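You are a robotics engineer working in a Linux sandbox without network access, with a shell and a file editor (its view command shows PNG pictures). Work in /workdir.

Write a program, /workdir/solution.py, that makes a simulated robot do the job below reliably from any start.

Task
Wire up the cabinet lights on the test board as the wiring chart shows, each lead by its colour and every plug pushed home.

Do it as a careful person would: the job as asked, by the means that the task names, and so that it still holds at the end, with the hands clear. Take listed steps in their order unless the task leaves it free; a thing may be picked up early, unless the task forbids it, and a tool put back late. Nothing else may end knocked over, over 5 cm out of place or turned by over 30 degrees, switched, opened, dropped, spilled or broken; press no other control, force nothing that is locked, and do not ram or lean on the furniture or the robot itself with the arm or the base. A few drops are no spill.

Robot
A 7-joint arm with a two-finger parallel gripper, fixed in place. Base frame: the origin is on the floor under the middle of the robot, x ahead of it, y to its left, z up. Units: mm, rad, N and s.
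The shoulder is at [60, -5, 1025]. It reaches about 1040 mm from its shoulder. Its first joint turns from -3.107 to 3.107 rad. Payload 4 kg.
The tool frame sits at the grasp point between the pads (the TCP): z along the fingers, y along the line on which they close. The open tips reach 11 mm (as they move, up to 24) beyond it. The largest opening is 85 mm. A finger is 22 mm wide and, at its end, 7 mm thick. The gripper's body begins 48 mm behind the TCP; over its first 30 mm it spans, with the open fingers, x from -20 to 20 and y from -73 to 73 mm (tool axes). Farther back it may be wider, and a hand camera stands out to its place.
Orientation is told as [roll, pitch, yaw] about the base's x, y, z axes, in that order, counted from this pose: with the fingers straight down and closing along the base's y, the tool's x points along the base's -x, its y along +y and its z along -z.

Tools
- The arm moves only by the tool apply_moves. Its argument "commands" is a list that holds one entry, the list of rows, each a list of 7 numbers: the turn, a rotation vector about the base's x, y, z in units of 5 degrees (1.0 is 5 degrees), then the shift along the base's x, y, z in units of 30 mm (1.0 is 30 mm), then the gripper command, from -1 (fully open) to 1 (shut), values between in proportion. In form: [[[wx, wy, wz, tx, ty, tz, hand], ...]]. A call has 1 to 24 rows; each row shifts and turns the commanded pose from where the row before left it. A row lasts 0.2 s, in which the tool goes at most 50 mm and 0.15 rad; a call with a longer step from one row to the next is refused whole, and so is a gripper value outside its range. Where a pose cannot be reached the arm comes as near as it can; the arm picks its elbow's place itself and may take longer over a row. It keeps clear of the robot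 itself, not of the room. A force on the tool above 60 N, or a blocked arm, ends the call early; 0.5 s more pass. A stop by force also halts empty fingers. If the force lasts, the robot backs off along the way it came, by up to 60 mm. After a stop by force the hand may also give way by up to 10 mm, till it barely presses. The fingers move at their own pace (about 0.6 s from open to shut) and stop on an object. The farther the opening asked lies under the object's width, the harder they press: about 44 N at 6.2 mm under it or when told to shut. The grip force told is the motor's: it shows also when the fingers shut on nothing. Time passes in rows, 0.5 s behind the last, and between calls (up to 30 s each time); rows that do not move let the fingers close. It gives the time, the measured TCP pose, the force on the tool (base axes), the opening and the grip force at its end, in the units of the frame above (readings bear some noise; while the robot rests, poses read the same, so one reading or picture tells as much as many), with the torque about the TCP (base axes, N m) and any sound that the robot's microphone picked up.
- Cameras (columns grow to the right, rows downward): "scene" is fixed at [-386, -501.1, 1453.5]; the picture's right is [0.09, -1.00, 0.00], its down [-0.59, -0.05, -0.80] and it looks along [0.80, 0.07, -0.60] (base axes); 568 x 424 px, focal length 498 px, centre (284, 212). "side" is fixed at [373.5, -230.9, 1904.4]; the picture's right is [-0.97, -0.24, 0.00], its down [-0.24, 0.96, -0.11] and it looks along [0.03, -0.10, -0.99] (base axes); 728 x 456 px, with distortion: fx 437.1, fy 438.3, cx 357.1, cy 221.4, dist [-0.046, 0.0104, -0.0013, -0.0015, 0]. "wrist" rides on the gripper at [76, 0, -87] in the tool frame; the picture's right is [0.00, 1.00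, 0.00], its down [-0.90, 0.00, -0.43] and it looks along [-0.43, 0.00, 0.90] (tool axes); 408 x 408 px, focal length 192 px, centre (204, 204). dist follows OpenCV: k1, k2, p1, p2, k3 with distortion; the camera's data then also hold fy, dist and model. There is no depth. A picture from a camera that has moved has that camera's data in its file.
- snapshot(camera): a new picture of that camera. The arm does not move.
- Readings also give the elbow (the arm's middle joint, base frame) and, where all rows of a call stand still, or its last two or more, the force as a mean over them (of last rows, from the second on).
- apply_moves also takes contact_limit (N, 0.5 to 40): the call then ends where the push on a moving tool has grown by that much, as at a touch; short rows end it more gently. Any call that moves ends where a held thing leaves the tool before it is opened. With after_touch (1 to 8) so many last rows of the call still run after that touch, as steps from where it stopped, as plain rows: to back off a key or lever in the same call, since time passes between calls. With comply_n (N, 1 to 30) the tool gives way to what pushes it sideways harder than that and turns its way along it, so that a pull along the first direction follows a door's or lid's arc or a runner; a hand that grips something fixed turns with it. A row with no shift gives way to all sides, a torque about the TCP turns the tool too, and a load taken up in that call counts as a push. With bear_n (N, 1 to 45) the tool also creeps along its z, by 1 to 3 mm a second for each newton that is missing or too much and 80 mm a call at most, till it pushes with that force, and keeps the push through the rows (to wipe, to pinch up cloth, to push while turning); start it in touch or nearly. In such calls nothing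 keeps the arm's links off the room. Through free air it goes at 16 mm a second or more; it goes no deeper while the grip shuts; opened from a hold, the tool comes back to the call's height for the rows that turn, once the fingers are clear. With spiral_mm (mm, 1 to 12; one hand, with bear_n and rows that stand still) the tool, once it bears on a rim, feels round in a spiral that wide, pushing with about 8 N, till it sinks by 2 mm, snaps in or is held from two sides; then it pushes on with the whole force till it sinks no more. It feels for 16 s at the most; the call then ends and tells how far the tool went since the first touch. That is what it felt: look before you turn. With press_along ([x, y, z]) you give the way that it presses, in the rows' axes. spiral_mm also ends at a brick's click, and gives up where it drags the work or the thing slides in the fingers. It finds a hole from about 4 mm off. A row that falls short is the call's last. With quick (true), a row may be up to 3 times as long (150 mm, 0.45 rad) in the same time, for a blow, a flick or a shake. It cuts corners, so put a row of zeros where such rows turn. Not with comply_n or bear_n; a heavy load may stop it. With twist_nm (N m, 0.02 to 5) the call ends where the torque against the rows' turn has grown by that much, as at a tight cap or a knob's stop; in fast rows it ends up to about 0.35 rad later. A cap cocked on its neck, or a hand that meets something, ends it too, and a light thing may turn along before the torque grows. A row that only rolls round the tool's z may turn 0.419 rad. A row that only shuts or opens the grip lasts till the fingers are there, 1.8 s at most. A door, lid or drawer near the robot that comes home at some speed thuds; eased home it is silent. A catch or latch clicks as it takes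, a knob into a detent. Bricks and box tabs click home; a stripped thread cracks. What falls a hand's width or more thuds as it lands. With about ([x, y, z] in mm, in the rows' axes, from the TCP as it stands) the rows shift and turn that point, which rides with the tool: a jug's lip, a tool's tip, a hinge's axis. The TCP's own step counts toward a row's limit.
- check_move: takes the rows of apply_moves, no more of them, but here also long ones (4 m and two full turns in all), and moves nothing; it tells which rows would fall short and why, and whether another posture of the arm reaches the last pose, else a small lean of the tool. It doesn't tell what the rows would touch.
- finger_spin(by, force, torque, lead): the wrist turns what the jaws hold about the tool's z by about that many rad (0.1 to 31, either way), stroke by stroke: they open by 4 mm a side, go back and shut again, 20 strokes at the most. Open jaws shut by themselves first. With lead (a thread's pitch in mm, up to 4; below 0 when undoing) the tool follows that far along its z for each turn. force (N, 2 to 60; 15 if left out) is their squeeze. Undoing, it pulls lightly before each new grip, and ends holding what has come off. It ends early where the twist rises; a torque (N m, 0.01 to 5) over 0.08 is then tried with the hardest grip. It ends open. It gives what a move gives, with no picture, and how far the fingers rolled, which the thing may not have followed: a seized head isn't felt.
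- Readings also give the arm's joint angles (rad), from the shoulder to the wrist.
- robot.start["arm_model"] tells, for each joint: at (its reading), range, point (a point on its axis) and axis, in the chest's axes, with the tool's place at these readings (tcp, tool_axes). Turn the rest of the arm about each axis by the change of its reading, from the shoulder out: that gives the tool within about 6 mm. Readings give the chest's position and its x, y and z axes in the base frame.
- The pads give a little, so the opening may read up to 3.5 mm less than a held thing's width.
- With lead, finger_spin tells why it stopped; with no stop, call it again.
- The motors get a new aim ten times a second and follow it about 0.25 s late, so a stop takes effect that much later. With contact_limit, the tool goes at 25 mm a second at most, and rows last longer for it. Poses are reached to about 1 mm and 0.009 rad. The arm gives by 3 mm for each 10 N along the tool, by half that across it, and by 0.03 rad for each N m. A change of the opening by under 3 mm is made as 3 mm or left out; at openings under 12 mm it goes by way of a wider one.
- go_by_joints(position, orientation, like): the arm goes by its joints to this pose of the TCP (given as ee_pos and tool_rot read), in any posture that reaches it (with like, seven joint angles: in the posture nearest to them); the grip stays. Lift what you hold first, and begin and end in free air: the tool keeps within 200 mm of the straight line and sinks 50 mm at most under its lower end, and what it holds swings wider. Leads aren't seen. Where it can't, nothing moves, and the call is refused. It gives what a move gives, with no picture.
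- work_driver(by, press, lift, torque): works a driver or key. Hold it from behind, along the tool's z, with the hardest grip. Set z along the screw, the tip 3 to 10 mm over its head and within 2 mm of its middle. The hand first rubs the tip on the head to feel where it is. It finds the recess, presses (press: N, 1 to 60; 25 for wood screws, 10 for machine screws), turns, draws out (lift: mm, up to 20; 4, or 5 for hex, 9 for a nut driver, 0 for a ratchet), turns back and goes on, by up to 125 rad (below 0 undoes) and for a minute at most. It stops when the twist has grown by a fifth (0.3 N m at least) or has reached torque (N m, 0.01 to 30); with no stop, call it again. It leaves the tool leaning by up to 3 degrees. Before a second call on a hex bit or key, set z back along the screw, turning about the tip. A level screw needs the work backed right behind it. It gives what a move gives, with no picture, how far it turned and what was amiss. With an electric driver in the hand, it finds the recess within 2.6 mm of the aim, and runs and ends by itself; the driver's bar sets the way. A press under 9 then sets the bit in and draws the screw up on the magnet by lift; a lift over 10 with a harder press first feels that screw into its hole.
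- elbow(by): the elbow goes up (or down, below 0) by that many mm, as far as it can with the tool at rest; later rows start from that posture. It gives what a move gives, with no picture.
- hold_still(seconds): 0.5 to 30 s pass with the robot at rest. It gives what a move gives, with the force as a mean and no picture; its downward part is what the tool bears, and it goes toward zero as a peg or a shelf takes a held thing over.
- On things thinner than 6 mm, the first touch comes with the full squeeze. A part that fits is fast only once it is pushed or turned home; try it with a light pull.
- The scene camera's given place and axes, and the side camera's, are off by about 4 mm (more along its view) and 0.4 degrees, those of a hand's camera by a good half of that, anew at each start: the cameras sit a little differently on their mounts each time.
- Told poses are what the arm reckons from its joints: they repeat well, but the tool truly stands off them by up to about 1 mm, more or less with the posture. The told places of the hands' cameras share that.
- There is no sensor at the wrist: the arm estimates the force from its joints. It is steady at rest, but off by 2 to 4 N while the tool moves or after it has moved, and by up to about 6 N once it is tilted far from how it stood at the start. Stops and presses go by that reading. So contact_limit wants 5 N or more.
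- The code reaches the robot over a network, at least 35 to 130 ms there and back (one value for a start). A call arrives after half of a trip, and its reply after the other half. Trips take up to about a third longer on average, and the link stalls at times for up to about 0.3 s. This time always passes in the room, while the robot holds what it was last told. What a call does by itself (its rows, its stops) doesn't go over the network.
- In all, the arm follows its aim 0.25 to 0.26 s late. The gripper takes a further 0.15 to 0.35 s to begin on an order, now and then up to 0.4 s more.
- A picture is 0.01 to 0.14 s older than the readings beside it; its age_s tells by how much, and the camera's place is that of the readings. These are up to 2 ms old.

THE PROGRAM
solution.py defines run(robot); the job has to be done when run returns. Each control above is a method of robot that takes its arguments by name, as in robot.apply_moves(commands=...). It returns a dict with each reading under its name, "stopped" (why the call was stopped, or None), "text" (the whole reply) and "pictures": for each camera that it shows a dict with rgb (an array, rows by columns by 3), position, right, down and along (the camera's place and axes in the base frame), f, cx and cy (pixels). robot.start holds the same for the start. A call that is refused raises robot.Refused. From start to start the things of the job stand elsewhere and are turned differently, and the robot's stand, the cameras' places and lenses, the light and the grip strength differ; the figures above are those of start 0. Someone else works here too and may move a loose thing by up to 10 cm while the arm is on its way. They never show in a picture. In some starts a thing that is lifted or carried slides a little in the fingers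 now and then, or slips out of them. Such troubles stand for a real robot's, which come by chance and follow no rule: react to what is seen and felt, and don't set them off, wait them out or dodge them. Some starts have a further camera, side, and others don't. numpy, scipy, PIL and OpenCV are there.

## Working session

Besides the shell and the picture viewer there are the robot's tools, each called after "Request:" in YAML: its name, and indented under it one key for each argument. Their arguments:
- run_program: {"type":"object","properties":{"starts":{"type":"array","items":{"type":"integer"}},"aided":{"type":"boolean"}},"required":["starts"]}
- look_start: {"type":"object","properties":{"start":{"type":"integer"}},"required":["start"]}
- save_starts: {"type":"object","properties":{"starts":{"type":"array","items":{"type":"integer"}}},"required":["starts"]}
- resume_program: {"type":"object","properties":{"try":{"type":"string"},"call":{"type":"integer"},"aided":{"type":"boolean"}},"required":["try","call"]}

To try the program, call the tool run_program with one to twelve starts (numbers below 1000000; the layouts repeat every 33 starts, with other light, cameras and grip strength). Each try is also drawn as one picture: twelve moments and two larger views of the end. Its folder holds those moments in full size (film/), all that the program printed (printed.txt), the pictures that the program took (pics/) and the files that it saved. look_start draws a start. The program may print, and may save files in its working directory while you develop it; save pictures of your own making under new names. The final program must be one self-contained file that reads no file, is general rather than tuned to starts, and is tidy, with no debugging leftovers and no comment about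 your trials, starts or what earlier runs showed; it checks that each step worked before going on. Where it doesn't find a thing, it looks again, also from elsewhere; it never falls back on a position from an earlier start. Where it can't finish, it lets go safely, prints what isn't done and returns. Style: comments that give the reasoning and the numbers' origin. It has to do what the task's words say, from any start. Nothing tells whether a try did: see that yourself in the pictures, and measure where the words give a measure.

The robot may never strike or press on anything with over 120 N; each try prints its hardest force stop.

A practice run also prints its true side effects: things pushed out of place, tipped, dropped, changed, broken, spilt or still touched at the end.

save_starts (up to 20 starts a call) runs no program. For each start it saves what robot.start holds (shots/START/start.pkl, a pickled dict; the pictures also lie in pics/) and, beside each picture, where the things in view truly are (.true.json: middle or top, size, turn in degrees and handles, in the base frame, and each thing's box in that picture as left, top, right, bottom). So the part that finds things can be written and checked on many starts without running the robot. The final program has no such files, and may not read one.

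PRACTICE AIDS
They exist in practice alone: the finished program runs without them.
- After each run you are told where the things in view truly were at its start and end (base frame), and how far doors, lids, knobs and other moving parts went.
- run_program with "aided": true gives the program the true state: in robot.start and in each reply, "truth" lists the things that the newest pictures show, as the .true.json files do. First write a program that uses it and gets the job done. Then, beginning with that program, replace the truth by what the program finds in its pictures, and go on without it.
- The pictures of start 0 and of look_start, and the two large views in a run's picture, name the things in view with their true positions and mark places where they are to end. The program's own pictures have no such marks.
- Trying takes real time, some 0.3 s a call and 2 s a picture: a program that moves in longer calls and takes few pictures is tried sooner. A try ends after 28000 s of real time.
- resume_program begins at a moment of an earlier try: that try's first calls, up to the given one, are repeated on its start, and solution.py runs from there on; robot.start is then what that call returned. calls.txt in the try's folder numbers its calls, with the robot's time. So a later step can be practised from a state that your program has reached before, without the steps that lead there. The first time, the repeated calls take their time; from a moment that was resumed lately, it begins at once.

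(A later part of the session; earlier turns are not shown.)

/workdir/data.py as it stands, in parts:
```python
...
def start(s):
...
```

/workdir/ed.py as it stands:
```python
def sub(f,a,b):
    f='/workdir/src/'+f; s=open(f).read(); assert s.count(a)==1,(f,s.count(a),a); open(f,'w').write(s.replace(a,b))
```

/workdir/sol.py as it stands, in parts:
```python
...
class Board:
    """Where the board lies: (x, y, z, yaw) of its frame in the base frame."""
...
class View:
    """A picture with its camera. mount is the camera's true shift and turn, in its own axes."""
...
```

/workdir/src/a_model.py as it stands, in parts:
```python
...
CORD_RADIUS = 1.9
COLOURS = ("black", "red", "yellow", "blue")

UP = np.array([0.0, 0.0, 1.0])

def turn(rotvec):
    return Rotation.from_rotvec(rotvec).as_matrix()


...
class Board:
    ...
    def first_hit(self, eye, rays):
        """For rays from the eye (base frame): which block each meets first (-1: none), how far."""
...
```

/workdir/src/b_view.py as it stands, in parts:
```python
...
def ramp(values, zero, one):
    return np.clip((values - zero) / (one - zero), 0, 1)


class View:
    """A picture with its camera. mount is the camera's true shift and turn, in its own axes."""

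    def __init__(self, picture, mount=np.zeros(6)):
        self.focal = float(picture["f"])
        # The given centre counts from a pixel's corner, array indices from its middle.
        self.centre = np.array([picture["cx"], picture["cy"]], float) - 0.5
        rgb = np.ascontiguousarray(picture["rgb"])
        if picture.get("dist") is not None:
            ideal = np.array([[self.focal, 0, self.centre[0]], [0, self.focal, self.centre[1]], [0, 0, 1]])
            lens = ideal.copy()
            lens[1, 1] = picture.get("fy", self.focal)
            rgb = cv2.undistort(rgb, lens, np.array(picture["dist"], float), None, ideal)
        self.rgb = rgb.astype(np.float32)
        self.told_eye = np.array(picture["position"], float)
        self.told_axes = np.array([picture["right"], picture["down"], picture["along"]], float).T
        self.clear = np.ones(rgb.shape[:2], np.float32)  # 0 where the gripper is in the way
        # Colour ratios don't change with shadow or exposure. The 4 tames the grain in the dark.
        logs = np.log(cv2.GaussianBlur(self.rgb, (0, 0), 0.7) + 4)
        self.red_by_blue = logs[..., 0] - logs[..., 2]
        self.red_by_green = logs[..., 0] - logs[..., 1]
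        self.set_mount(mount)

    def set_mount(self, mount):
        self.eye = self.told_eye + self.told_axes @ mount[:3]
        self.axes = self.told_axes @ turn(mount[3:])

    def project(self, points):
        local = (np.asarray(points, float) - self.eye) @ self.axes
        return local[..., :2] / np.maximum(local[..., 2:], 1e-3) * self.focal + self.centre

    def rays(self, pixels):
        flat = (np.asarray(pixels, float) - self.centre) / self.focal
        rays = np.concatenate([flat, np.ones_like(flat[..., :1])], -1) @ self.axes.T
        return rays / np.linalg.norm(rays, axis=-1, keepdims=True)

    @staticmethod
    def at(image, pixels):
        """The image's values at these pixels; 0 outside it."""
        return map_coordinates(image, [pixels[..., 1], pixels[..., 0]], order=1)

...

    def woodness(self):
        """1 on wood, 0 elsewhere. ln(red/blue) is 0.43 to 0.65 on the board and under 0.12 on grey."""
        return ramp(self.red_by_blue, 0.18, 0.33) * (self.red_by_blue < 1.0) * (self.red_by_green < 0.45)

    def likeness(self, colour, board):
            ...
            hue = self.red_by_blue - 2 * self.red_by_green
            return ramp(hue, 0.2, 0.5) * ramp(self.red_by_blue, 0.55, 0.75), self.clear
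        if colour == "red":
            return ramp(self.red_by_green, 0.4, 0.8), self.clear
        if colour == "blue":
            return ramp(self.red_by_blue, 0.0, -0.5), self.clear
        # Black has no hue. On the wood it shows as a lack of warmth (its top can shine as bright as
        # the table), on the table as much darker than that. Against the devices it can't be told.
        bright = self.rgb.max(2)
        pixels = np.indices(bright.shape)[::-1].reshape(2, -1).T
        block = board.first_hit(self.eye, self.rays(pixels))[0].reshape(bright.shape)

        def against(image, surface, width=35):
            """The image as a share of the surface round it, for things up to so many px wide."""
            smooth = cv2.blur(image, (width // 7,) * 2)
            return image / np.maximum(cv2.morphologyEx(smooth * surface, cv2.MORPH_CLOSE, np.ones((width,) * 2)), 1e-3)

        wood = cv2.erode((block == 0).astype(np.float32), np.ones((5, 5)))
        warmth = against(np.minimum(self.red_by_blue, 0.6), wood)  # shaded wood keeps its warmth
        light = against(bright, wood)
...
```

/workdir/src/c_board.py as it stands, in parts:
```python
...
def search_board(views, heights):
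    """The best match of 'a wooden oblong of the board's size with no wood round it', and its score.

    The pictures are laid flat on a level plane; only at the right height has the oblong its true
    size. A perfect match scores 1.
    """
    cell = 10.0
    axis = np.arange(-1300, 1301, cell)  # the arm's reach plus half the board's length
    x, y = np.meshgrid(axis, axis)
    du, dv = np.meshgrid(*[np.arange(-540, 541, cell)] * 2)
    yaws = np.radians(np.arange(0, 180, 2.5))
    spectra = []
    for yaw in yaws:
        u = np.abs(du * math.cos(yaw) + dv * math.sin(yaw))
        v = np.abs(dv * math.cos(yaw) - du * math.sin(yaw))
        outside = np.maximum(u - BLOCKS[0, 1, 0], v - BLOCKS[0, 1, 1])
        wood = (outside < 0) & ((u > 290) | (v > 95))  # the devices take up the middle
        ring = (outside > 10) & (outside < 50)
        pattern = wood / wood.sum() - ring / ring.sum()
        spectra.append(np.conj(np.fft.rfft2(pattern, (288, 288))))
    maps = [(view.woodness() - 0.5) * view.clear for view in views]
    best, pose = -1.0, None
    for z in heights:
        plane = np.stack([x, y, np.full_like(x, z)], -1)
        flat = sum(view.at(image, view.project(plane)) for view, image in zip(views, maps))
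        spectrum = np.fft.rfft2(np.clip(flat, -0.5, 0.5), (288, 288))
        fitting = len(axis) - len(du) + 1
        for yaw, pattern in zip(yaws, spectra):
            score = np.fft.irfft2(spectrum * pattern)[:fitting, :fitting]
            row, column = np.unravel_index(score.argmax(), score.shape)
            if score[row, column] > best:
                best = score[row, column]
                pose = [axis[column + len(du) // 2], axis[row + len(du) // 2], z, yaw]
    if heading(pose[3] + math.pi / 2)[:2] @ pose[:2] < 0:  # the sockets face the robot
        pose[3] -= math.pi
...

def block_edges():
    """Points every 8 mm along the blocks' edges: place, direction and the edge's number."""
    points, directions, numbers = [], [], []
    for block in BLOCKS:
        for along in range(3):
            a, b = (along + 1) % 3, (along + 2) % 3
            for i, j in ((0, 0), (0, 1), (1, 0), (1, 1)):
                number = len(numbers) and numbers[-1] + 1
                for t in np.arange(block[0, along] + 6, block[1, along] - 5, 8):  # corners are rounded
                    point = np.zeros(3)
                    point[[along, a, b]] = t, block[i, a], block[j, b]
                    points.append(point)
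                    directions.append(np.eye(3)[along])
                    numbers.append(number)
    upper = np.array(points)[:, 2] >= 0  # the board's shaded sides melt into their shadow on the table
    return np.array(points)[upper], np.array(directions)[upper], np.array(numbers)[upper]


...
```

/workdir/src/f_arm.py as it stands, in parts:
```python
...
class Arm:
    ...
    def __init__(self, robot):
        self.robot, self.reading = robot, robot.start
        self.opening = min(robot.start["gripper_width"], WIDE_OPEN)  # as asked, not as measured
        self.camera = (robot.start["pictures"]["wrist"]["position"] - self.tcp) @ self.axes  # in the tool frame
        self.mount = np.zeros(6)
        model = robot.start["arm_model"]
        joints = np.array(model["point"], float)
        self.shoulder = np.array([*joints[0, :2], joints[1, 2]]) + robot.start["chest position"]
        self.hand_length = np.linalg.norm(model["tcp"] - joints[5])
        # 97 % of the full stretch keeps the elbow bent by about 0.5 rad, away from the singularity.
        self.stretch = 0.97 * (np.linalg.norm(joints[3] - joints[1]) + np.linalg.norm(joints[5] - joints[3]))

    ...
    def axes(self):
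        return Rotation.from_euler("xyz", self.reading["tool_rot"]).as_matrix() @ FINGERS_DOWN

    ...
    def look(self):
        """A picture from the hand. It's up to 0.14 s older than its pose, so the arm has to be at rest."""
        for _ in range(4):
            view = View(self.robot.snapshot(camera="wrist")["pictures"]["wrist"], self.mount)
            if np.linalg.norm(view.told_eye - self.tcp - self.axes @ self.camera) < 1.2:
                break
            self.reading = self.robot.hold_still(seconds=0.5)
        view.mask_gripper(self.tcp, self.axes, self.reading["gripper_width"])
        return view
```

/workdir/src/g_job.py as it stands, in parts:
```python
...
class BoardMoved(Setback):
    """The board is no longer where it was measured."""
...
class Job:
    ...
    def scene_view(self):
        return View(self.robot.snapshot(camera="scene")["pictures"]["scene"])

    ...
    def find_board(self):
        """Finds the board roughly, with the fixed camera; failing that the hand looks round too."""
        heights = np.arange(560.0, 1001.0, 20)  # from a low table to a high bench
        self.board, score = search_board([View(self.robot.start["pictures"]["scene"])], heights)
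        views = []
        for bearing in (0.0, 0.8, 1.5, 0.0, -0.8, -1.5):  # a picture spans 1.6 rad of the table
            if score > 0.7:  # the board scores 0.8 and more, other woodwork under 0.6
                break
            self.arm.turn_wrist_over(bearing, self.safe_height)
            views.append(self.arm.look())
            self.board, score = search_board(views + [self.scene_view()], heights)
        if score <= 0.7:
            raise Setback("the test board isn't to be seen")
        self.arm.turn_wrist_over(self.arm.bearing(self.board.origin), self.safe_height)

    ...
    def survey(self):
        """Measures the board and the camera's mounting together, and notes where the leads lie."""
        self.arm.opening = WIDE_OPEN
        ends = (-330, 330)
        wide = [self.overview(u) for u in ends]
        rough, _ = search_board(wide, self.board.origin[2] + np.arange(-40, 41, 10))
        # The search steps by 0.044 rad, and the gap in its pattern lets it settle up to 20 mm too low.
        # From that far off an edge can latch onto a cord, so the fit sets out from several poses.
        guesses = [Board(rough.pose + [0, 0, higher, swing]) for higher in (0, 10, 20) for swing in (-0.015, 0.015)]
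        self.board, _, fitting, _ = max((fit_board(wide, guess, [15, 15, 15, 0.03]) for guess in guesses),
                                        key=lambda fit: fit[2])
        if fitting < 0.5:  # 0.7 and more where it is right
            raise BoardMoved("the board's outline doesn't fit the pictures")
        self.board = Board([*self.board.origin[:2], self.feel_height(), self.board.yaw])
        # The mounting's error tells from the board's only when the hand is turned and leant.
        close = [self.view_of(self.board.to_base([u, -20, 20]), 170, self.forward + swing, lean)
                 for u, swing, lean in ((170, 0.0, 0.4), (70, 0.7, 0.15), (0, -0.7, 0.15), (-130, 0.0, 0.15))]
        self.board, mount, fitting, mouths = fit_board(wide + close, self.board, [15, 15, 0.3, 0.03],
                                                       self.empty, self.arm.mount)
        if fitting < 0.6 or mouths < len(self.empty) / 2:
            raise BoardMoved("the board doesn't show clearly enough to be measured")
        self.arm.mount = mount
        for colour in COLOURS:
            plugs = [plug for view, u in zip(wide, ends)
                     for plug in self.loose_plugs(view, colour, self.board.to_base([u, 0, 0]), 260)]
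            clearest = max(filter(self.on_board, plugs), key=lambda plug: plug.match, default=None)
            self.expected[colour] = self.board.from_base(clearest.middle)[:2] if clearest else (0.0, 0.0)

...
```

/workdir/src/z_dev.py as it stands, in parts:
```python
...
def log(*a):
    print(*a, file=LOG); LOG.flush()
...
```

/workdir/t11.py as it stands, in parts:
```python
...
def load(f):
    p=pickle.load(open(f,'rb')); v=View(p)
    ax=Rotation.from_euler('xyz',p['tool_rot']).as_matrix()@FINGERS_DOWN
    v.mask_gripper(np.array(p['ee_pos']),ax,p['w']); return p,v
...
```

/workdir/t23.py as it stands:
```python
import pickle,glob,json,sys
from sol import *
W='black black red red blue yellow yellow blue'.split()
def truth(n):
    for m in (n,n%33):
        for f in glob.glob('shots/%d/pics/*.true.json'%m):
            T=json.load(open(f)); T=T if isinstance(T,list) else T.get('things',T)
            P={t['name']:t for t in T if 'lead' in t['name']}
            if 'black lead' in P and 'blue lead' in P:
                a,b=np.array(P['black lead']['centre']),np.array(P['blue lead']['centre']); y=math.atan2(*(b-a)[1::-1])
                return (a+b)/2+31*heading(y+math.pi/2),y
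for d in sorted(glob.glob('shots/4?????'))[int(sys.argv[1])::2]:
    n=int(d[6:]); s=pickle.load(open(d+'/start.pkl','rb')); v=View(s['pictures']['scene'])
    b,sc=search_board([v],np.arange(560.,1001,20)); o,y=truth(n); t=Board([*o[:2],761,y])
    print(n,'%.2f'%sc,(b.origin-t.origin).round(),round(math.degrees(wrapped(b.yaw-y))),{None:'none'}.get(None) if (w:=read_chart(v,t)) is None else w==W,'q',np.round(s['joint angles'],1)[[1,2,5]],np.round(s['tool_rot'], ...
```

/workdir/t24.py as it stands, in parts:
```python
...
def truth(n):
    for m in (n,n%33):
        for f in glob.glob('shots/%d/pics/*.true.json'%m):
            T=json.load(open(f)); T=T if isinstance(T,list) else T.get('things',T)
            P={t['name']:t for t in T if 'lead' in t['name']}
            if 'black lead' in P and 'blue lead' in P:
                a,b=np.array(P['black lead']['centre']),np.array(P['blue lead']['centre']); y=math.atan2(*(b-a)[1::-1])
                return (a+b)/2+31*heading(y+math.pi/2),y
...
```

```bash
cd /workdir && cat src/z_fault.py; cat build.sh; cat > p1.py <<'E'
from ed import sub
sub('a_model.py','''COLOURS = ("black", "red", "yellow", "blue")
''','''COLOURS = ("black", "red", "yellow", "blue")
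WOOD = np.array([0.248, 0.023, -0.272])  # the logs of the board's red, green and blue, less their mean
''')
sub('b_view.py','''    """A picture with its camera. mount is the camera's true shift and turn, in its own axes."""

    def __init__(self, picture, mount=np.zeros(6)):''','''    """A picture with its camera.

    mount is the camera's true shift and turn in its own axes, cast the logs of its three colour gains.
    """

    def __init__(self, picture, mount=np.zeros(6), cast=np.zeros(3)):''')
sub('b_view.py','''        self.rgb = rgb.astype(np.float32)
''','''        self.raw = rgb.astype(np.float32)
''')
sub('b_view.py','''        # Colour ratios don't change with shadow or exposure. The 4 tames the grain in the dark.
        logs = np.log(cv2.GaussianBlur(self.rgb, (0, 0), 0.7) + 4)
        self.red_by_blue = logs[..., 0] - logs[..., 2]
        self.red_by_green = logs[..., 0] - logs[..., 1]
        self.set_mount(mount)

    def set_mount(self, mount):
        self.eye = self.told_eye + self.told_axes @ mount[:3]
        self.axes = self.told_axes @ turn(mount[3:])
''','''        self.set_mount(mount)
        self.set_cast(cast)

    def set_mount(self, mount):
        self.eye = self.told_eye + self.told_axes @ mount[:3]
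        self.axes = self.told_axes @ turn(mount[3:])

    def set_cast(self, cast):
        burnt_out = self.raw.min(2, keepdims=True) > 245  # white, whatever the cast
        self.rgb = np.where(burnt_out, self.raw, self.raw / np.exp(cast).astype(np.float32))
        # Colour ratios don't change with shadow or exposure. The 4 tames the grain in the dark.
        logs = np.log(cv2.GaussianBlur(self.rgb, (0, 0), 0.7) + 4)
        self.red_by_blue = logs[..., 0] - logs[..., 2]
        self.red_by_green = logs[..., 0] - logs[..., 1]
''')
sub('b_view.py','''    def woodness(self):
        """1 on wood, 0 elsewhere. ln(red/blue) is 0.43 to 0.65 on the board and under 0.12 on grey."""
        return ramp(self.red_by_blue, 0.18, 0.33) * (self.red_by_blue < 1.0) * (self.red_by_green < 0.45)
''','''    def blocks_seen(self, board):
        """For each pixel, which of the board's blocks it looks at (-1: none)."""
        pixels = np.indices(self.clear.shape)[::-1].reshape(2, -1).T
        return board.first_hit(self.eye, self.rays(pixels))[0].reshape(self.clear.shape)

    def woodness(self, tint):
        """1 on wood, 0 elsewhere. ln(red/blue) is 0.52 on the board and 0.05 on the table, plus the tint."""
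        warmth = self.red_by_blue - tint
        return ramp(warmth, 0.18, 0.33) * (warmth < 1.0) * (self.red_by_green - tint / 2 < 0.45)
''')
sub('b_view.py','''        bright = self.rgb.max(2)
        pixels = np.indices(bright.shape)[::-1].reshape(2, -1).T
        block = board.first_hit(self.eye, self.rays(pixels))[0].reshape(bright.shape)
''','''        bright, block = self.rgb.max(2), self.blocks_seen(board)
''')
sub('c_board.py','''    maps = [(view.woodness() - 0.5) * view.clear for view in views]
    best, pose = -1.0, None
    for z in heights:
        plane = np.stack([x, y, np.full_like(x, z)], -1)
        flat = sum(view.at(image, view.project(plane)) for view, image in zip(views, maps))
''','''    best, pose = -1.0, None
    # The camera's colour cast isn't known yet; each tint serves for 0.13 to either side of it.
    for tint, z in product((0.0, 0.22, -0.22), heights):
        plane = np.stack([x, y, np.full_like(x, z)], -1)
        flat = sum(view.at((view.woodness(tint) - 0.5) * view.clear, view.project(plane)) for view in views)
''')
sub('c_board.py','''    size. A perfect match scores 1.
''','''    size. A perfect match scores 1. The views have to be from one camera.
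''')
sub('c_board.py','''def block_edges():''','''def measure_cast(views, board):
    """The camera's colour cast: by how much the board's wood looks other than it is."""
    logs = np.log(np.vstack([view.raw[(view.blocks_seen(board) == 0) & (view.clear > 0)] for view in views]) + 4)
    return np.median(logs - logs.mean(1, keepdims=True), 0) - WOOD


def block_edges():''')
sub('f_arm.py','''        self.mount = np.zeros(6)
''','''        self.mount, self.cast = np.zeros(6), np.zeros(3)  # of the hand's camera, as View takes them
''')
sub('f_arm.py','''["wrist"], self.mount)''','''["wrist"], self.mount, self.cast)''')
sub('g_job.py','''            self.board, score = search_board(views + [self.scene_view()], heights)
''','''            self.board, score = max(search_board(views, heights), search_board([self.scene_view()], heights),
                                    key=lambda found: found[1])
''')
sub('g_job.py','''        rough, _ = search_board(wide, self.board.origin[2] + np.arange(-40, 41, 10))
''','''        rough, score = search_board(wide, self.board.origin[2] + np.arange(-40, 41, 10))
        if score < 0.4:
            raise BoardMoved("the board isn't under the hand")
        self.arm.cast = measure_cast(wide, rough)
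        for view in wide:
            view.set_cast(self.arm.cast)
''')
E
python p1.py && ./build.sh && (python t23.py 0 > o0.txt & python t23.py 1 > o1.txt; wait; sort o0.txt o1.txt | cut -c1-60)
```

```text
# ======== fault injection (dev only) ========
def _inject():
    rng = [None]; count = {'drop': 0, 'slide': 0, 'board': 0}
    def R():
        if rng[0] is None: rng[0] = np.random.default_rng(int(abs(SPY[0].start['pictures']['scene']['rgb'].sum())) % 100000)
        return rng[0]
    _carry = Job.carry
    def carry(s, spot, azimuth=None, **o):
        if count['drop'] < FAULTS.get('drop', 0) and R().random() < 0.12:
            count['drop'] += 1; f = R().random(); here = s.held_spot
            s.shift(here + f * (np.array(spot) - here), azimuth, **o)
            log('FAULT drop at', s.held_spot.round())
            s.arm.set_opening(24); s.arm.set_opening(0)
        return _carry(s, spot, azimuth, **o)
    Job.carry = carry
    _ins = Job.insert
    def insert(s, k):
        if count['slide'] < FAULTS.get('slide', 0) and R().random() < 0.4:
            count['slide'] += 1; d = R().uniform(-1, 1, 3) * [5, 0.15, 6]
            log('FAULT slide', d.round(2)); s.held = s.held._replace(middle=s.held.middle + [d[0], 0, d[2]], lean=s.held.lean + d[1])
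        return _ins(s, k)
    Job.insert = insert
    _con = Job.connect
    def connect(s, k):
        if count['board'] < FAULTS.get('board', 0) and R().random() < 0.25:
            count['board'] += 1; d = R().uniform(-1, 1, 4) * [70, 70, 0, 0.08]
            log('FAULT board', d.round(2)); s.board = Board(s.board.pose + d)
        return _con(s, k)
    Job.connect = connect
    if FAULTS.get('blind'):
        _v = View.__init__
        def vi(s, picture, *a):
            if picture['rgb'].shape[1] != 408: picture = dict(picture, rgb=picture['rgb'] * 0 + 90)
            _v(s, picture, *a)
        View.__init__ = vi
#!/bin/bash
cd /workdir; cat src/[a-y]_*.py > sol.py
if [ "$1" = dev ]; then cat sol.py src/z_dev.py > solution.py; fi
if [ "$1" = fault ]; then cat sol.py src/z_dev.py src/z_fault.py > solution.py; echo "FAULTS = $2; _inject()" >> solution.py; fi
if [ "$1" = final ]; then cp sol.py solution.py; fi
400001 0.85 [-2. -0. -1.] 1 True q [0.2 0.4 1.5] -0.0
400102 0.79 [ 8.  3. -1.] 0 True q [ 0.3 -0.   1.2] 0.0
400203 0.85 [ 1. -8. -1.] 1 True q [ 0.3 -0.8  1.2] 0.0
400304 0.85 [-1.  6. -1.] 0 True q [0.5 0.6 1.5] 0.0
400405 0.91 [-23. -15.  -1.] 0 True q [0.5 0.5 1.5] 0.0
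400506 0.87 [-10.  25.  19.] 1 True q [0.3 0.  1.3] 0.0
400607 0.91 [-3.  3. -1.] 0 True q [0.3 0.4 1.5] 0.0
400708 0.95 [-3. -5. -1.] 0 True q [0.4 0.4 1.4] 0.0
400809 0.92 [  5.  -2. -21.] -1 True q [0.3 0.  1.3] 0.0
400910 0.90 [-4. -4. -1.] 0 True q [0.5 0.7 1.3] 0.0
401011 0.94 [  0.  -5. -21.] 0 True q [0.3 0.  1.2] -0.0
401112 0.94 [ 7.  5. 19.] 0 True q [0.4 0.  1.3] 0.0
401213 0.94 [-0.  7. -1.] 0 True q [0.2 0.  1.3] 0.0
401314 0.92 [ 5.  0. -1.] -1 True q [-0.9  1.4  1.7] -0.0
401415 0.85 [-12.  15.  -1.] 0 True q [ 0.5 -0.3  1.4] 0.0
401516 0.95 [ 2.  7. -1.] -1 True q [0.3 0.  1.2] 0.0
401617 0.87 [-4. 18. -1.] 0 True q [0.4 0.  1.4] 0.0
401718 0.84 [-20. -15.  19.] 0 True q [ 0.5 -0.5  1.4] 0.0
401819 0.84 [-12.   4.  -1.] 2 True q [0.2 0.4 1.5] 0.0
401920 0.92 [ 5.  6. -1.] 0 True q [0.3 0.4 1.5] 0.0
402021 0.77 [ 6. -5. -1.] 1 True q [-0.8  1.4  1.8] 0.0
402122 0.83 [-26.  14.  19.] 1 True q [-0.7  1.4  1.7] 0.0
402223 0.85 [  3. -12.  -1.] 0 True q [0.3 0.  1.4] 0.0
402324 0.90 [ 2.  5. -1.] -1 True q [0.2 0.5 1.5] 0.0
402425 0.90 [ 3. -1. -1.] 1 True q [0.5 0.3 1.4] 0.0
402526 0.85 [-13.  -8.  -1.] -1 True q [0.4 0.3 1.3] 0.0
402627 0.85 [-10. -16.  -1.] -1 True q [0.5 0.6 1.3] 0.0
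402728 0.87 [ 1.  1. -1.] -1 True q [0.4 0.  1.3] -0.0
402829 0.85 [ 6.  6. -1.] 1 True q [0.3 0.  1.3] -0.0
402930 0.87 [18. 30. 39.] 0 True q [0.3 0.  1.3] 0.0
403031 0.87 [-1. -6. -1.] -1 True q [0.4 0.4 1.4] 0.0
403132 0.92 [-12.  -7. -21.] -1 True q [0.3 0.  1.3] 0.0
403233 0.85 [-11.  -6.  19.] 0 True q [ 0.6 -1.5  1.6] -0.0
403334 0.88 [ 8. 10. -1.] 1 True q [0.5 0.7 1.3] 0.0
403435 0.85 [ 7.  3. -1.] 0 True q [0.3 0.  1.4] 0.0
403536 0.86 [ 1. 12. -1.] 1 True q [0.3 0.  1.3] 0.0
403637 0.90 [-11.  -4.  -1.] 0 True q [0.4 0.  1.2] 0.0
403738 0.91 [ 7.  5. -1.] 0 True q [0.3 0.  1.4] 0.0
403839 0.87 [-0. -5. -1.] 1 True q [0.2 0.2 1.4] 0.0
403940 0.84 [ 7.  3. -1.] 0 True q [0.3 0.2 1.4] 0.0
```

```bash
cd /workdir && cat src/z_dev.py; cat > t26.py <<'E'
import pickle,glob,numpy as np,cv2
# spread of grain and sharpness over the saved wrist pictures
from t24 import *
R=[]
for d in sorted(glob.glob('shots/*'),key=lambda d:int(d[6:])):
    n=int(d[6:]); s=pickle.load(open(d+'/start.pkl','rb')); o,y=truth(n); t=Board([*o[:2],761,y]); row=[n]
    for c in ('scene','wrist','side'):
        if c not in s['pictures']: row+=[np.nan]*2; continue
        v=View(dict(s['pictures'][c],dist=None)); g=v.raw.mean(2)
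        hp=g-cv2.GaussianBlur(g,(0,0),1.5); m=(v.blocks_seen(t)==0)
        gr=np.hypot(*np.gradient(g)); gs=np.hypot(*np.gradient(cv2.GaussianBlur(g,(0,0),2)))
        e=gs>np.percentile(gs,98)
        row+=[1.48*np.median(np.abs(hp[m])) if m.sum()>100 else np.nan, np.sqrt((gr[e]**2).mean()/(gs[e]**2).mean())]
    R.append(row)
R=np.array(R); np.set_printoptions(precision=2,suppress=True)
print(np.nanpercentile(R[:,1:],[0,5,25,50,75,95,100],axis=0))
E
python t26.py
```

```text
# ======== dev wrapper (not in the final file) ========
import pickle, time
_run = run
LOG = open('log.txt', 'w')
def log(*a):
    print(*a, file=LOG); LOG.flush()
class Spy:
    def __init__(s, r): s.r = r; s.start = r.start; s.Refused = r.Refused; s.now = []; s.n = 0; s.calls = 0; s.note(r.start); s.last = r.start
    def note(s, rep):
        if rep.get('truth'): s.now = rep['truth']
    def __getattr__(s, name):
        f = getattr(s.r, name)
        def g(**k):
            s.calls += 1
            rep = f(**k); s.note(rep); s.last = rep if 'ee_pos' in rep else s.last
            if name == 'snapshot':
                s.n += 1
                pic = dict(rep['pictures'][k['camera']]); pic.update(ee_pos=s.last['ee_pos'], tool_rot=s.last['tool_rot'], w=s.last['gripper_width'], truth=rep.get('truth'), tag=TAG[-1],
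                    board=None if JOB[0].board is None else JOB[0].board.pose, mount=JOB[0].arm.mount, seated=sorted(JOB[0].plugged))
                pickle.dump(pic, open('%03d_%s.pkl' % (s.n, TAG[-1]), 'wb'))
                log('  [%d] pic %d %s' % (s.calls, s.n, TAG[-1]))
            else:
                b = JOB[0].board
                log('  [%d] %s t%.1f' % (s.calls, name[:5], rep['clock']), np.round(b.from_base(rep['ee_pos']) if b else rep['ee_pos'], 1), 'F', np.round(np.array(rep['contact_force']) @ (b.axes if b else np.eye(3)), 1), 'w', rep['gripper_width'], 'q', np.round(rep['joint angles'], 1), (rep['stopped'] or '')[:70], *[l for l in rep['text'].split('\n') if 'sound' in l.lower() or 'click' in l.lower() or 'hear' in l.lower()])
            return rep
        return g
TAG = ['-']; JOB = [None]; SPY = [None]
def truth_of(p):
    T = [t for t in getattr(SPY[0], 'now', []) if 'plug' in t['name']]
    return min(T, key=lambda t: np.linalg.norm(np.array(t['centre']) - p)) if T else None
def fmt(x):
    b = JOB[0].board
    if isinstance(x, Plug):
        s = 'Plug(%s az%.0f dip%.0f m%.2f)' % (b.from_base(x.middle).round(1), math.degrees(wrapped(x.azimuth - JOB[0].forward)), math.degrees(x.dip), x.match)
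        t = truth_of(x.middle)
        if t: s += ' err%s %.0f tilt%s' % (((x.middle - t['centre']) @ x.axes).round(1), math.degrees(wrapped(x.azimuth - math.radians(t['yaw'] + 90))), t['tilt'])
        return s
    if isinstance(x, (list, tuple)): return '(' + ', '.join(map(fmt, x)) + ')'
    if isinstance(x, View): return 'view'
    if isinstance(x, Board): return 'Board%s' % np.r_[x.pose[:3], math.degrees(x.yaw)].round(2)
    if isinstance(x, (float, np.ndarray, np.floating)): return str(np.round(x, 2 if np.abs(x).max(initial=0) > .05 else 4))
    return str(x)
def trace(owner, name, tag=True):
    f = getattr(owner, name) if owner else globals()[name]
    def g(*a, **k):
        if tag: TAG.append(name)
        try:
            r = f(*a, **k); log(name, fmt(a[1:]) if owner and name in('connect','search_plug','grip','inspect','tow') else '', '->', fmt(r)); return r
        except Exception as e:
            log(name, fmt(a[1:]) if owner else '', 'RAISED', repr(e)); raise
        finally:
            if tag: TAG.pop()
    if owner: setattr(owner, name, g)
    else: globals()[name] = g
for _n in 'find_board survey feel_height read_wiring search_plug measure_plug plan_grip grip bring insert push_home inspect connect recover set_down tow reseat'.split():
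    if hasattr(Job, _n): trace(Job, _n)
trace(Job, 'loose_plugs', False); trace(None, 'fit_board', False); trace(None, 'search_board', False)
_fp = fit_plug
def fit_plug(sights, *a, **k):
    r = _fp(sights, *a, **k)
    if len(sights) > 1 or TAG[-1] == 'inspect': log('fit_plug', fmt(r))
    return r
_init = Job.__init__
def _i(s, r): JOB[0] = s; _init(s, r)
Job.__init__ = _i
_look = Arm.look
def _l(s):
    v = _look(s)
    if s.opening == 0:
        t = truth_of(s.tcp)
        if t: log('   TRUE in hand', ((np.array(t['centre']) - s.tcp) @ s.axes).round(1), 'board', JOB[0].board.from_base(t['centre']).round(1), 'tilt', t['tilt'], 'yaw', round(math.degrees(wrapped(math.radians(t['yaw'] + 90) - s.attitude[0]))))
    return v
Arm.look = _l
def run(robot):
    SPY[0] = Spy(robot); t = time.time()
    _run(SPY[0])
    print('sim', SPY[0].last['clock'], 'calls', SPY[0].calls, 'pics', SPY[0].n, 'real', round(time.time() - t))
[[1.84 2.22 1.27 1.71 1.89 1.95]
 [2.37 2.35 1.61 1.8  2.13 2.01]
 [2.74 2.49 1.98 2.06 2.53 2.13]
 [3.12 2.73 2.49 2.31 2.93 2.24]
 [3.68 3.07 2.98 2.51 3.26 2.39]
 [4.39 3.23 3.58 2.84 4.08 2.59]
 [5.01 3.42 4.97 3.27 4.68 2.67]]
```

```bash
cd /workdir && cat >> src/z_fault.py <<'E'
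    if FAULTS.get('camera'):
        _v2 = View.__init__; cfg = []
        def vi2(s, picture, *a):
            if not cfg:
                key = np.array(SPY[0].start['pictures']['scene']['position'])
                cfg.append(min(FAULTS['camera'], key=lambda c: np.linalg.norm(key - c[0]))[1]); print('CAMERA', cfg[0])
            c = cfg[0]; im = picture['rgb'].astype(np.float32)
            if c.get('blur'): im = cv2.GaussianBlur(im, (0, 0), c['blur'])
            im = im * np.exp(np.array([.5, 0, -.5]) * c.get('cast', 0) + [0, c.get('green', 0), 0]) * c.get('gain', 1)
            if c.get('noise'): im = im + R().normal(0, c['noise'], im.shape)
            _v2(s, dict(picture, rgb=np.clip(im, 0, 255).astype(np.uint8)), *a)
        View.__init__ = vi2
E
python - <<'E' > cfg.txt
import pickle
C={5:dict(cast=.22),8:dict(cast=-.25),12:dict(gain=1.4),15:dict(gain=.55,noise=3),20:dict(blur=1.1),23:dict(noise=7,green=.05)}
print(dict(camera=[([round(float(x),1) for x in pickle.load(open('shots/%d/start.pkl'%n,'rb'))['pictures']['scene']['position']],c) for n,c in C.items()]))
E
cat cfg.txt; ./build.sh fault "$(cat cfg.txt)"; tail -1 solution.py | cut -c1-100
```

```text
{'camera': [([597.0, 593.3, 1713.1], {'cast': 0.22}), ([964.6, 469.4, 1661.0], {'cast': -0.25}), ([443.9, -419.7, 1386.8], {'gain': 1.4}), ([656.5, 294.3, 2008.8], {'gain': 0.55, 'noise': 3}), ([-247.6, -477.9, 1677.0], {'blur': 1.1}), ([-179.2, -1131.8, 1576.2], {'noise': 7, 'green': 0.05})]}
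FAULTS = {'camera': [([597.0, 593.3, 1713.1], {'cast': 0.22}), ([964.6, 469.4, 1661.0], {'cast': -0.
```

Request:
run_program:
  starts: [5,8,12,15,20,23]
  aided: true

```text
start 5: the program ran to its end; ended at 467 s after 236 calls; force stops 0; side effects: none; picture: runs/024_start5/film.png
truly, at the start (base frame, mm): black lead middle [461.0, 429.0, 763.0]; black plug middle [564.0, 454.0, 767.0], turned -92.0 degrees; black plug middle [562.0, 398.0, 767.0], turned -92.0 degrees; red lead middle [458.0, 339.0, 763.0]; red plug middle [561.0, 364.0, 767.0], turned -92.0 degrees; red plug middle [559.0, 308.0, 767.0], turned -92.0 degrees; blue lead middle [434.0, -400.0, 763.0]; blue plug middle [536.0, -375.0, 767.0], turned -92.0 degrees; blue plug middle [534.0, -431.0, 767.0], turned -92.0 degrees; yellow lead middle [436.0, -310.0, 763.0]; yellow plug middle [539.0, -285.0, 767.0], turned -92.0 degrees; yellow plug middle [537.0, -341.0, 767.0], turned -92.0 degrees; light test board middle [477.0, 14.0, 772.0], turned -92.0 degrees; wiring chart middle [781.0, 80.0, 877.0], turned -106.0 degrees
truly, at the end (base frame, mm): black lead middle [352.0, 190.0, 761.0]; black plug middle [452.0, 229.0, 781.0], turned -92.0 degrees; black plug middle [449.0, 134.0, 781.0], turned -92.0 degrees; red lead middle [347.0, 64.0, 760.0]; red plug middle [448.0, 96.0, 781.0], turned -92.0 degrees; red plug middle [444.0, 27.0, 781.0], turned -92.0 degrees; blue lead middle [354.0, -113.0, 766.0]; blue plug middle [444.0, -12.0, 781.0], turned -91.0 degrees; blue plug middle [437.0, -221.0, 781.0], turned -93.0 degrees; yellow lead middle [342.0, -87.0, 760.0]; yellow plug middle [443.0, -49.0, 781.0], turned -92.0 degrees; yellow plug middle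 [440.0, -131.0, 781.0], turned -92.0 degrees; light test board middle [478.0, 14.0, 772.0], turned -92.0 degrees; wiring chart middle [781.0, 80.0, 877.0], turned -106.0 degrees
CAMERA {'cast': 0.22}
sim 467.0 calls 236 pics 54 real 1030

start 8: the program ran to its end; ended at 454 s after 221 calls; force stops 0; side effects: none; picture: runs/024_start8/film.png
truly, at the start (base frame, mm): black lead middle [664.0, -203.0, 763.0]; black plug middle [753.0, -261.0, 767.0], turned -139.0 degrees; black plug middle [710.0, -298.0, 767.0], turned -139.0 degrees; red lead middle [597.0, -262.0, 763.0]; red plug middle [685.0, -320.0, 767.0], turned -139.0 degrees; red plug middle [643.0, -357.0, 767.0], turned -139.0 degrees; blue lead middle [40.0, -750.0, 763.0]; blue plug middle [128.0, -808.0, 767.0], turned -139.0 degrees; blue plug middle [86.0, -845.0, 767.0], turned -139.0 degrees; yellow lead middle [108.0, -690.0, 763.0]; yellow plug middle [196.0, -748.0, 767.0], turned -139.0 degrees; yellow plug middle [154.0, -785.0, 767.0], turned -139.0 degrees; light test board middle [372.0, -499.0, 772.0], turned -139.0 degrees
truly, at the end (base frame, mm): black lead middle [417.0, -288.0, 761.0]; black plug middle [514.0, -335.0, 781.0], turned -139.0 degrees; black plug middle [442.0, -397.0, 781.0], turned -139.0 degrees; red lead middle [322.0, -370.0, 759.0]; red plug middle [413.0, -422.0, 781.0], turned -139.0 degrees; red plug middle [361.0, -467.0, 781.0], turned -139.0 degrees; blue lead middle [196.0, -496.0, 766.0]; blue plug middle [332.0, -492.0, 781.0], turned -139.0 degrees; blue plug middle [173.0, -630.0, 781.0], turned -140.0 degrees; yellow lead middle [207.0, -470.0, 759.0]; yellow plug middle [303.0, -517.0, 781.0], turned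 -139.0 degrees; yellow plug middle [241.0, -571.0, 781.0], turned -139.0 degrees; light test board middle [373.0, -500.0, 772.0], turned -139.0 degrees; wiring chart middle [683.0, -660.0, 877.0], turned -146.0 degrees
CAMERA {'cast': -0.25}
sim 453.8 calls 221 pics 57 real 950

start 12: the program ran to its end; ended at 446 s after 223 calls; force stops 0; side effects: none; picture: runs/024_start12/film.png
truly, at the start (base frame, mm): black lead middle [19.0, 706.0, 763.0]; black plug middle [76.0, 795.0, 767.0], turned -48.0 degrees; black plug middle [114.0, 754.0, 767.0], turned -48.0 degrees; red lead middle [79.0, 639.0, 763.0]; red plug middle [136.0, 728.0, 767.0], turned -48.0 degrees; red plug middle [174.0, 687.0, 767.0], turned -48.0 degrees; blue lead middle [573.0, 89.0, 763.0]; blue plug middle [630.0, 177.0, 767.0], turned -48.0 degrees; blue plug middle [668.0, 136.0, 767.0], turned -48.0 degrees; yellow lead middle [513.0, 155.0, 763.0]; yellow plug middle [570.0, 244.0, 767.0], turned -48.0 degrees; yellow plug middle [608.0, 203.0, 767.0], turned -48.0 degrees; light test board middle [319.0, 418.0, 772.0], turned -48.0 degrees; wiring chart middle [585.0, 546.0, 877.0], turned -57.0 degrees
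truly, at the end (base frame, mm): black lead middle [106.0, 457.0, 761.0]; black plug middle [150.0, 556.0, 781.0], turned -48.0 degrees; black plug middle [214.0, 484.0, 781.0], turned -48.0 degrees; red lead middle [189.0, 364.0, 759.0]; red plug middle [240.0, 456.0, 781.0], turned -48.0 degrees; red plug middle [286.0, 404.0, 781.0], turned -48.0 degrees; blue lead middle [317.0, 240.0, 766.0]; blue plug middle [311.0, 376.0, 781.0], turned -47.0 degrees; blue plug middle [451.0, 220.0, 781.0], turned -49.0 degrees; yellow lead middle [291.0, 251.0, 759.0]; yellow plug middle [337.0, 348.0, 781.0], turned -48.0 degrees; yellow plug middle [391.0, 287.0, 781.0], turned -48.0 degrees; light test board middle [319.0, 418.0, 772.0], turned -48.0 degrees; wiring chart middle [585.0, 546.0, 877.0], turned -57.0 degrees
CAMERA {'gain': 1.4}
sim 446.4 calls 223 pics 54 real 974

start 15: the program ran to its end; ended at 445 s after 220 calls; force stops 0; side effects: none; picture: runs/024_start15/film.png
truly, at the start (base frame, mm): black lead middle [680.0, -144.0, 763.0]; black plug middle [771.0, -198.0, 767.0], turned -136.0 degrees; black plug middle [731.0, -237.0, 767.0], turned -136.0 degrees; red lead middle [615.0, -207.0, 763.0]; red plug middle [707.0, -260.0, 767.0], turned -136.0 degrees; red plug middle [666.0, -299.0, 767.0], turned -136.0 degrees; blue lead middle [84.0, -722.0, 763.0]; blue plug middle [175.0, -775.0, 767.0], turned -136.0 degrees; blue plug middle [135.0, -814.0, 767.0], turned -136.0 degrees; yellow lead middle [149.0, -659.0, 763.0]; yellow plug middle [240.0, -713.0, 767.0], turned -136.0 degrees; yellow plug middle [200.0, -752.0, 767.0], turned -136.0 degrees
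truly, at the end (base frame, mm): black lead middle [435.0, -241.0, 761.0]; black plug middle [534.0, -281.0, 781.0], turned -136.0 degrees; black plug middle [466.0, -348.0, 781.0], turned -136.0 degrees; red lead middle [344.0, -327.0, 761.0]; red plug middle [438.0, -375.0, 781.0], turned -136.0 degrees; red plug middle [389.0, -423.0, 781.0], turned -136.0 degrees; blue lead middle [226.0, -460.0, 767.0]; blue plug middle [362.0, -449.0, 781.0], turned -135.0 degrees; blue plug middle [211.0, -595.0, 781.0], turned -136.0 degrees; yellow lead middle [236.0, -433.0, 761.0]; yellow plug middle [334.0, -475.0, 781.0], turned -136.0 degrees; yellow plug middle [276.0, -533.0, 781.0], turned -136.0 degrees; light test board middle [403.0, -455.0, 772.0], turned -136.0 degrees; wiring chart middle [666.0, -600.0, 877.0], turned -141.0 degrees
CAMERA {'gain': 0.55, 'noise': 3}
sim 445.4 calls 220 pics 54 real 985

start 20: the program ran to its end; ended at 445 s after 222 calls; force stops 0; side effects: none; picture: runs/024_start20/film.png
truly, at the start (base frame, mm): black lead middle [632.0, -57.0, 763.0]; black plug middle [726.0, -105.0, 767.0], turned -133.0 degrees; black plug middle [688.0, -147.0, 767.0], turned -133.0 degrees; red lead middle [571.0, -123.0, 763.0]; red plug middle [665.0, -172.0, 767.0], turned -133.0 degrees; red plug middle [627.0, -213.0, 767.0], turned -133.0 degrees; blue lead middle [69.0, -667.0, 763.0]; blue plug middle [163.0, -715.0, 767.0], turned -133.0 degrees; blue plug middle [125.0, -757.0, 767.0], turned -133.0 degrees; yellow lead middle [130.0, -601.0, 763.0]; yellow plug middle [224.0, -649.0, 767.0], turned -133.0 degrees; yellow plug middle [186.0, -690.0, 767.0], turned -133.0 degrees
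truly, at the end (base frame, mm): black lead middle [393.0, -167.0, 760.0]; black plug middle [494.0, -202.0, 781.0], turned -133.0 degrees; black plug middle [429.0, -272.0, 781.0], turned -133.0 degrees; red lead middle [305.0, -259.0, 760.0]; red plug middle [402.0, -299.0, 781.0], turned -132.0 degrees; red plug middle [356.0, -351.0, 781.0], turned -133.0 degrees; blue lead middle [196.0, -398.0, 767.0]; blue plug middle [330.0, -379.0, 781.0], turned -132.0 degrees; blue plug middle [188.0, -533.0, 781.0], turned -133.0 degrees; yellow lead middle [204.0, -369.0, 761.0]; yellow plug middle [305.0, -407.0, 781.0], turned -133.0 degrees; yellow plug middle [249.0, -467.0, 781.0], turned -133.0 degrees; light test board middle [373.0, -382.0, 772.0], turned -133.0 degrees; wiring chart middle [560.0, -631.0, 877.0], turned -147.0 degrees
CAMERA {'blur': 1.1}
sim 445.0 calls 222 pics 55 real 918

start 23: the program ran to its end; ended at 463 s after 223 calls; force stops 0; side effects: none; picture: runs/024_start23/film.png
truly, at the start (base frame, mm): black lead middle [443.0, 246.0, 763.0]; black plug middle [545.0, 272.0, 767.0], turned -91.0 degrees; black plug middle [544.0, 216.0, 767.0], turned -91.0 degrees; red lead middle [441.0, 156.0, 763.0]; red plug middle [544.0, 182.0, 767.0], turned -91.0 degrees; red plug middle [543.0, 126.0, 767.0], turned -91.0 degrees; blue lead middle [430.0, -584.0, 763.0]; blue plug middle [532.0, -558.0, 767.0], turned -91.0 degrees; blue plug middle [531.0, -614.0, 767.0], turned -91.0 degrees; yellow lead middle [431.0, -494.0, 763.0]; yellow plug middle [533.0, -468.0, 767.0], turned -91.0 degrees; yellow plug middle [533.0, -524.0, 767.0], turned -91.0 degrees; light test board middle [466.0, -170.0, 772.0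], turned -91.0 degrees
truly, at the end (base frame, mm): black lead middle [338.0, 5.0, 760.0]; black plug middle [437.0, 46.0, 781.0], turned -91.0 degrees; black plug middle [435.0, -50.0, 781.0], turned -91.0 degrees; red lead middle [335.0, -121.0, 759.0]; red plug middle [435.0, -88.0, 781.0], turned -91.0 degrees; red plug middle [433.0, -157.0, 781.0], turned -91.0 degrees; blue lead middle [345.0, -299.0, 766.0]; blue plug middle [433.0, -195.0, 781.0], turned -91.0 degrees; blue plug middle [430.0, -405.0, 781.0], turned -92.0 degrees; yellow lead middle [333.0, -273.0, 759.0]; yellow plug middle [432.0, -233.0, 781.0], turned -91.0 degrees; yellow plug middle [431.0, -315.0, 781.0], turned -91.0 degrees; light test board middle [467.0, -170.0, 772.0], turned -91.0 degrees; wiring chart middle [787.0, -251.0, 877.0], turned -106.0 degrees
CAMERA {'noise': 7, 'green': 0.05}
sim 463.2 calls 223 pics 55 real 1002
```

```bash
cd /workdir && ./build.sh final && awk 'length>120{print FILENAME": "FNR": "length}' solution.py; python -m pyflakes solution.py 2>&1 | head; wc -l solution.py; grep -n -i -E "debug|trial|run [0-9]|start [0-9]|earlier" solution.py; cat chk.py
```

```text
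python3.13: No module named pyflakes
1310 solution.py
"""paste 'truly, at the end' lines on stdin -> plug offsets from home in the board frame"""
import sys,re,numpy as np
U=[-215,-119,-81,-12,26,64,146,236]; W='black black red red blue yellow yellow blue'.split()
for l in sys.stdin:
    if 'plug' not in l: continue
    P=[(m[0],np.array(eval(m[1]))) for m in re.findall(r'(\w+) plug middle (\[.*?\])',l)]
    b=re.search(r'board middle (\[.*?\]), turned (\S+)',l); o=np.array(eval(b[1])); y=np.radians(float(b[2]))
    A=np.array([[np.cos(y),np.sin(y)],[-np.sin(y),np.cos(y)]])
    Q=sorted([(*(A@(p-o)[:2]),p[2],c) for c,p in P]); q=np.array([x[:3] for x in Q])
    line=np.polyfit(q[:,0],q[:,1],1)
    print(l[:4],[x[3] for x in Q]==W,'du',np.abs(q[:,0]-U).max().round(1),'v',line[1].round(1),'dev',np.abs(q[:,1]-np.polyval(line,q[:,0])).max().round(1),'z',q[:,2].min(),q[:,2].max())
```

Request:
run_program:
  starts: [403233,15842,30277]

```text
start 403233: the program ran to its end; ended at 448 s after 225 calls; force stops 0; side effects: none; picture: runs/025_start403233/film.png
truly, at the start (base frame, mm): black lead middle [476.0, 237.0, 763.0]; black plug middle [575.0, 274.0, 767.0], turned -85.0 degrees; black plug middle [580.0, 218.0, 767.0], turned -85.0 degrees; red lead middle [484.0, 148.0, 763.0]; red plug middle [583.0, 184.0, 767.0], turned -85.0 degrees; red plug middle [588.0, 128.0, 767.0], turned -85.0 degrees; blue lead middle [545.0, -590.0, 763.0]; blue plug middle [644.0, -554.0, 767.0], turned -85.0 degrees; blue plug middle [648.0, -609.0, 767.0], turned -85.0 degrees; yellow lead middle [537.0, -500.0, 763.0]; yellow plug middle [636.0, -464.0, 767.0], turned -85.0 degrees; yellow plug middle [641.0, -520.0, 767.0], turned -85.0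 degrees; light test board middle [540.0, -174.0, 772.0], turned -85.0 degrees
truly, at the end (base frame, mm): black lead middle [396.0, -14.0, 760.0]; black plug middle [490.0, 37.0, 781.0], turned -85.0 degrees; black plug middle [499.0, -58.0, 781.0], turned -85.0 degrees; red lead middle [406.0, -140.0, 761.0]; red plug middle [502.0, -96.0, 781.0], turned -85.0 degrees; red plug middle [508.0, -165.0, 781.0], turned -85.0 degrees; blue lead middle [434.0, -315.0, 767.0]; blue plug middle [511.0, -203.0, 781.0], turned -85.0 degrees; blue plug middle [529.0, -412.0, 781.0], turned -86.0 degrees; yellow lead middle [419.0, -290.0, 760.0]; yellow plug middle [514.0, -241.0, 781.0], turned -85.0 degrees; yellow plug middle [521.0, -322.0, 780.0], turned -85.0 degrees; light test board middle [542.0, -174.0, 772.0], turned -85.0 degrees; wiring chart middle [856.0, -47.0, 877.0], turned -91.0 degrees
truly, parts that move: laser bracket slides from 0 (shut) to 160 (open) mm: -0 at the start, -0 to -0 on the way, -0 at the end

start 15842: the program ran to its end; ended at 450 s after 221 calls; force stops 0; side effects: none; picture: runs/025_start15842/film.png
truly, at the start (base frame, mm): black lead middle [628.0, -32.0, 763.0]; black plug middle [725.0, -75.0, 767.0], turned -129.0 degrees; black plug middle [690.0, -118.0, 767.0], turned -129.0 degrees; red lead middle [571.0, -102.0, 763.0]; red plug middle [668.0, -144.0, 767.0], turned -129.0 degrees; red plug middle [633.0, -188.0, 767.0], turned -129.0 degrees; blue lead middle [105.0, -677.0, 763.0]; blue plug middle [202.0, -719.0, 767.0], turned -129.0 degrees; blue plug middle [166.0, -762.0, 767.0], turned -129.0 degrees; yellow lead middle [162.0, -607.0, 763.0]; yellow plug middle [258.0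, -649.0, 767.0], turned -129.0 degrees; yellow plug middle [223.0, -693.0, 767.0], turned -129.0 degrees; light test board middle [390.0, -373.0, 772.0], turned -129.0 degrees
truly, at the end (base frame, mm): black lead middle [397.0, -157.0, 760.0]; black plug middle [500.0, -186.0, 781.0], turned -129.0 degrees; black plug middle [439.0, -260.0, 781.0], turned -129.0 degrees; red lead middle [316.0, -254.0, 761.0]; red plug middle [415.0, -289.0, 781.0], turned -129.0 degrees; red plug middle [372.0, -343.0, 781.0], turned -129.0 degrees; blue lead middle [214.0, -400.0, 767.0]; blue plug middle [348.0, -373.0, 781.0], turned -129.0 degrees; blue plug middle [215.0, -535.0, 781.0], turned -129.0 degrees; yellow lead middle [221.0, -371.0, 761.0]; yellow plug middle [324.0, -402.0, 781.0], turned -129.0 degrees; yellow plug middle [272.0, -466.0, 781.0], turned -129.0 degrees; light test board middle [390.0, -373.0, 772.0], turned -129.0 degrees; wiring chart middle [626.0, -503.0, 877.0], turned -133.0 degrees
truly, parts that move: laser bracket slides from 0 (shut) to 160 (open) mm: -0 at the start, -0 to -0 on the way, -0 at the end

start 30277: the program ran to its end; ended at 437 s after 224 calls; force stops 0; side effects: none; picture: runs/025_start30277/film.png
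truly, at the start (base frame, mm): black lead middle [683.0, -167.0, 763.0]; black plug middle [770.0, -228.0, 767.0], turned -140.0 degrees; black plug middle [727.0, -263.0, 767.0], turned -140.0 degrees; red lead middle [614.0, -224.0, 763.0]; red plug middle [701.0, -285.0, 767.0], turned -140.0 degrees; red plug middle [657.0, -321.0, 767.0], turned -140.0 degrees; blue lead middle [44.0, -696.0, 763.0]; blue plug middle [131.0, -757.0, 767.0], turned -140.0 degrees; blue plug middle [87.0, -793.0, 767.0], turned -140.0 degrees; yellow lead middle [113.0, -639.0, 763.0]; yellow plug middle [200.0, -699.0, 767.0], turned -140.0 degrees; yellow plug middle [157.0, -735.0, 767.0], turned -140.0 degrees; light test board middle [383.0, -455.0, 772.0], turned -140.0 degrees
truly, at the end (base frame, mm): black lead middle [431.0, -244.0, 762.0]; black plug middle [527.0, -292.0, 782.0], turned -140.0 degrees; black plug middle [453.0, -353.0, 781.0], turned -140.0 degrees; red lead middle [334.0, -323.0, 761.0]; red plug middle [424.0, -378.0, 781.0], turned -140.0 degrees; red plug middle [371.0, -422.0, 781.0], turned -140.0 degrees; blue lead middle [206.0, -446.0, 766.0]; blue plug middle [342.0, -446.0, 781.0], turned -140.0 degrees; blue plug middle [180.0, -580.0, 781.0], turned -141.0 degrees; yellow lead middle [218.0, -420.0, 760.0]; yellow plug middle [312.0, -470.0, 781.0], turned -140.0 degrees; yellow plug middle [249.0, -522.0, 781.0], turned -140.0 degrees; light test board middle [383.0, -455.0, 772.0], turned -140.0 degrees; wiring chart middle [539.0, -724.0, 877.0], turned -124.0 degrees
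```

```bash
cd /workdir && cp solution.py final_v3.py && python -c "
S=[600000+k*1003 for k in range(36)]
print(S[:12],S[12:24],S[24:],sep='\n'); print(sorted(s%33 for s in S))"
```

```text
[600000, 601003, 602006, 603009, 604012, 605015, 606018, 607021, 608024, 609027, 610030, 611033]
[612036, 613039, 614042, 615045, 616048, 617051, 618054, 619057, 620060, 621063, 622066, 623069]
[624072, 625075, 626078, 627081, 628084, 629087, 630090, 631093, 632096, 633099, 634102, 635105]
[0, 1, 2, 3, 4, 5, 6, 7, 7, 8, 9, 10, 11, 12, 13, 14, 15, 16, 17, 18, 19, 20, 20, 21, 22, 23, 24, 25, 26, 27, 27, 28, 29, 30, 31, 32]
```

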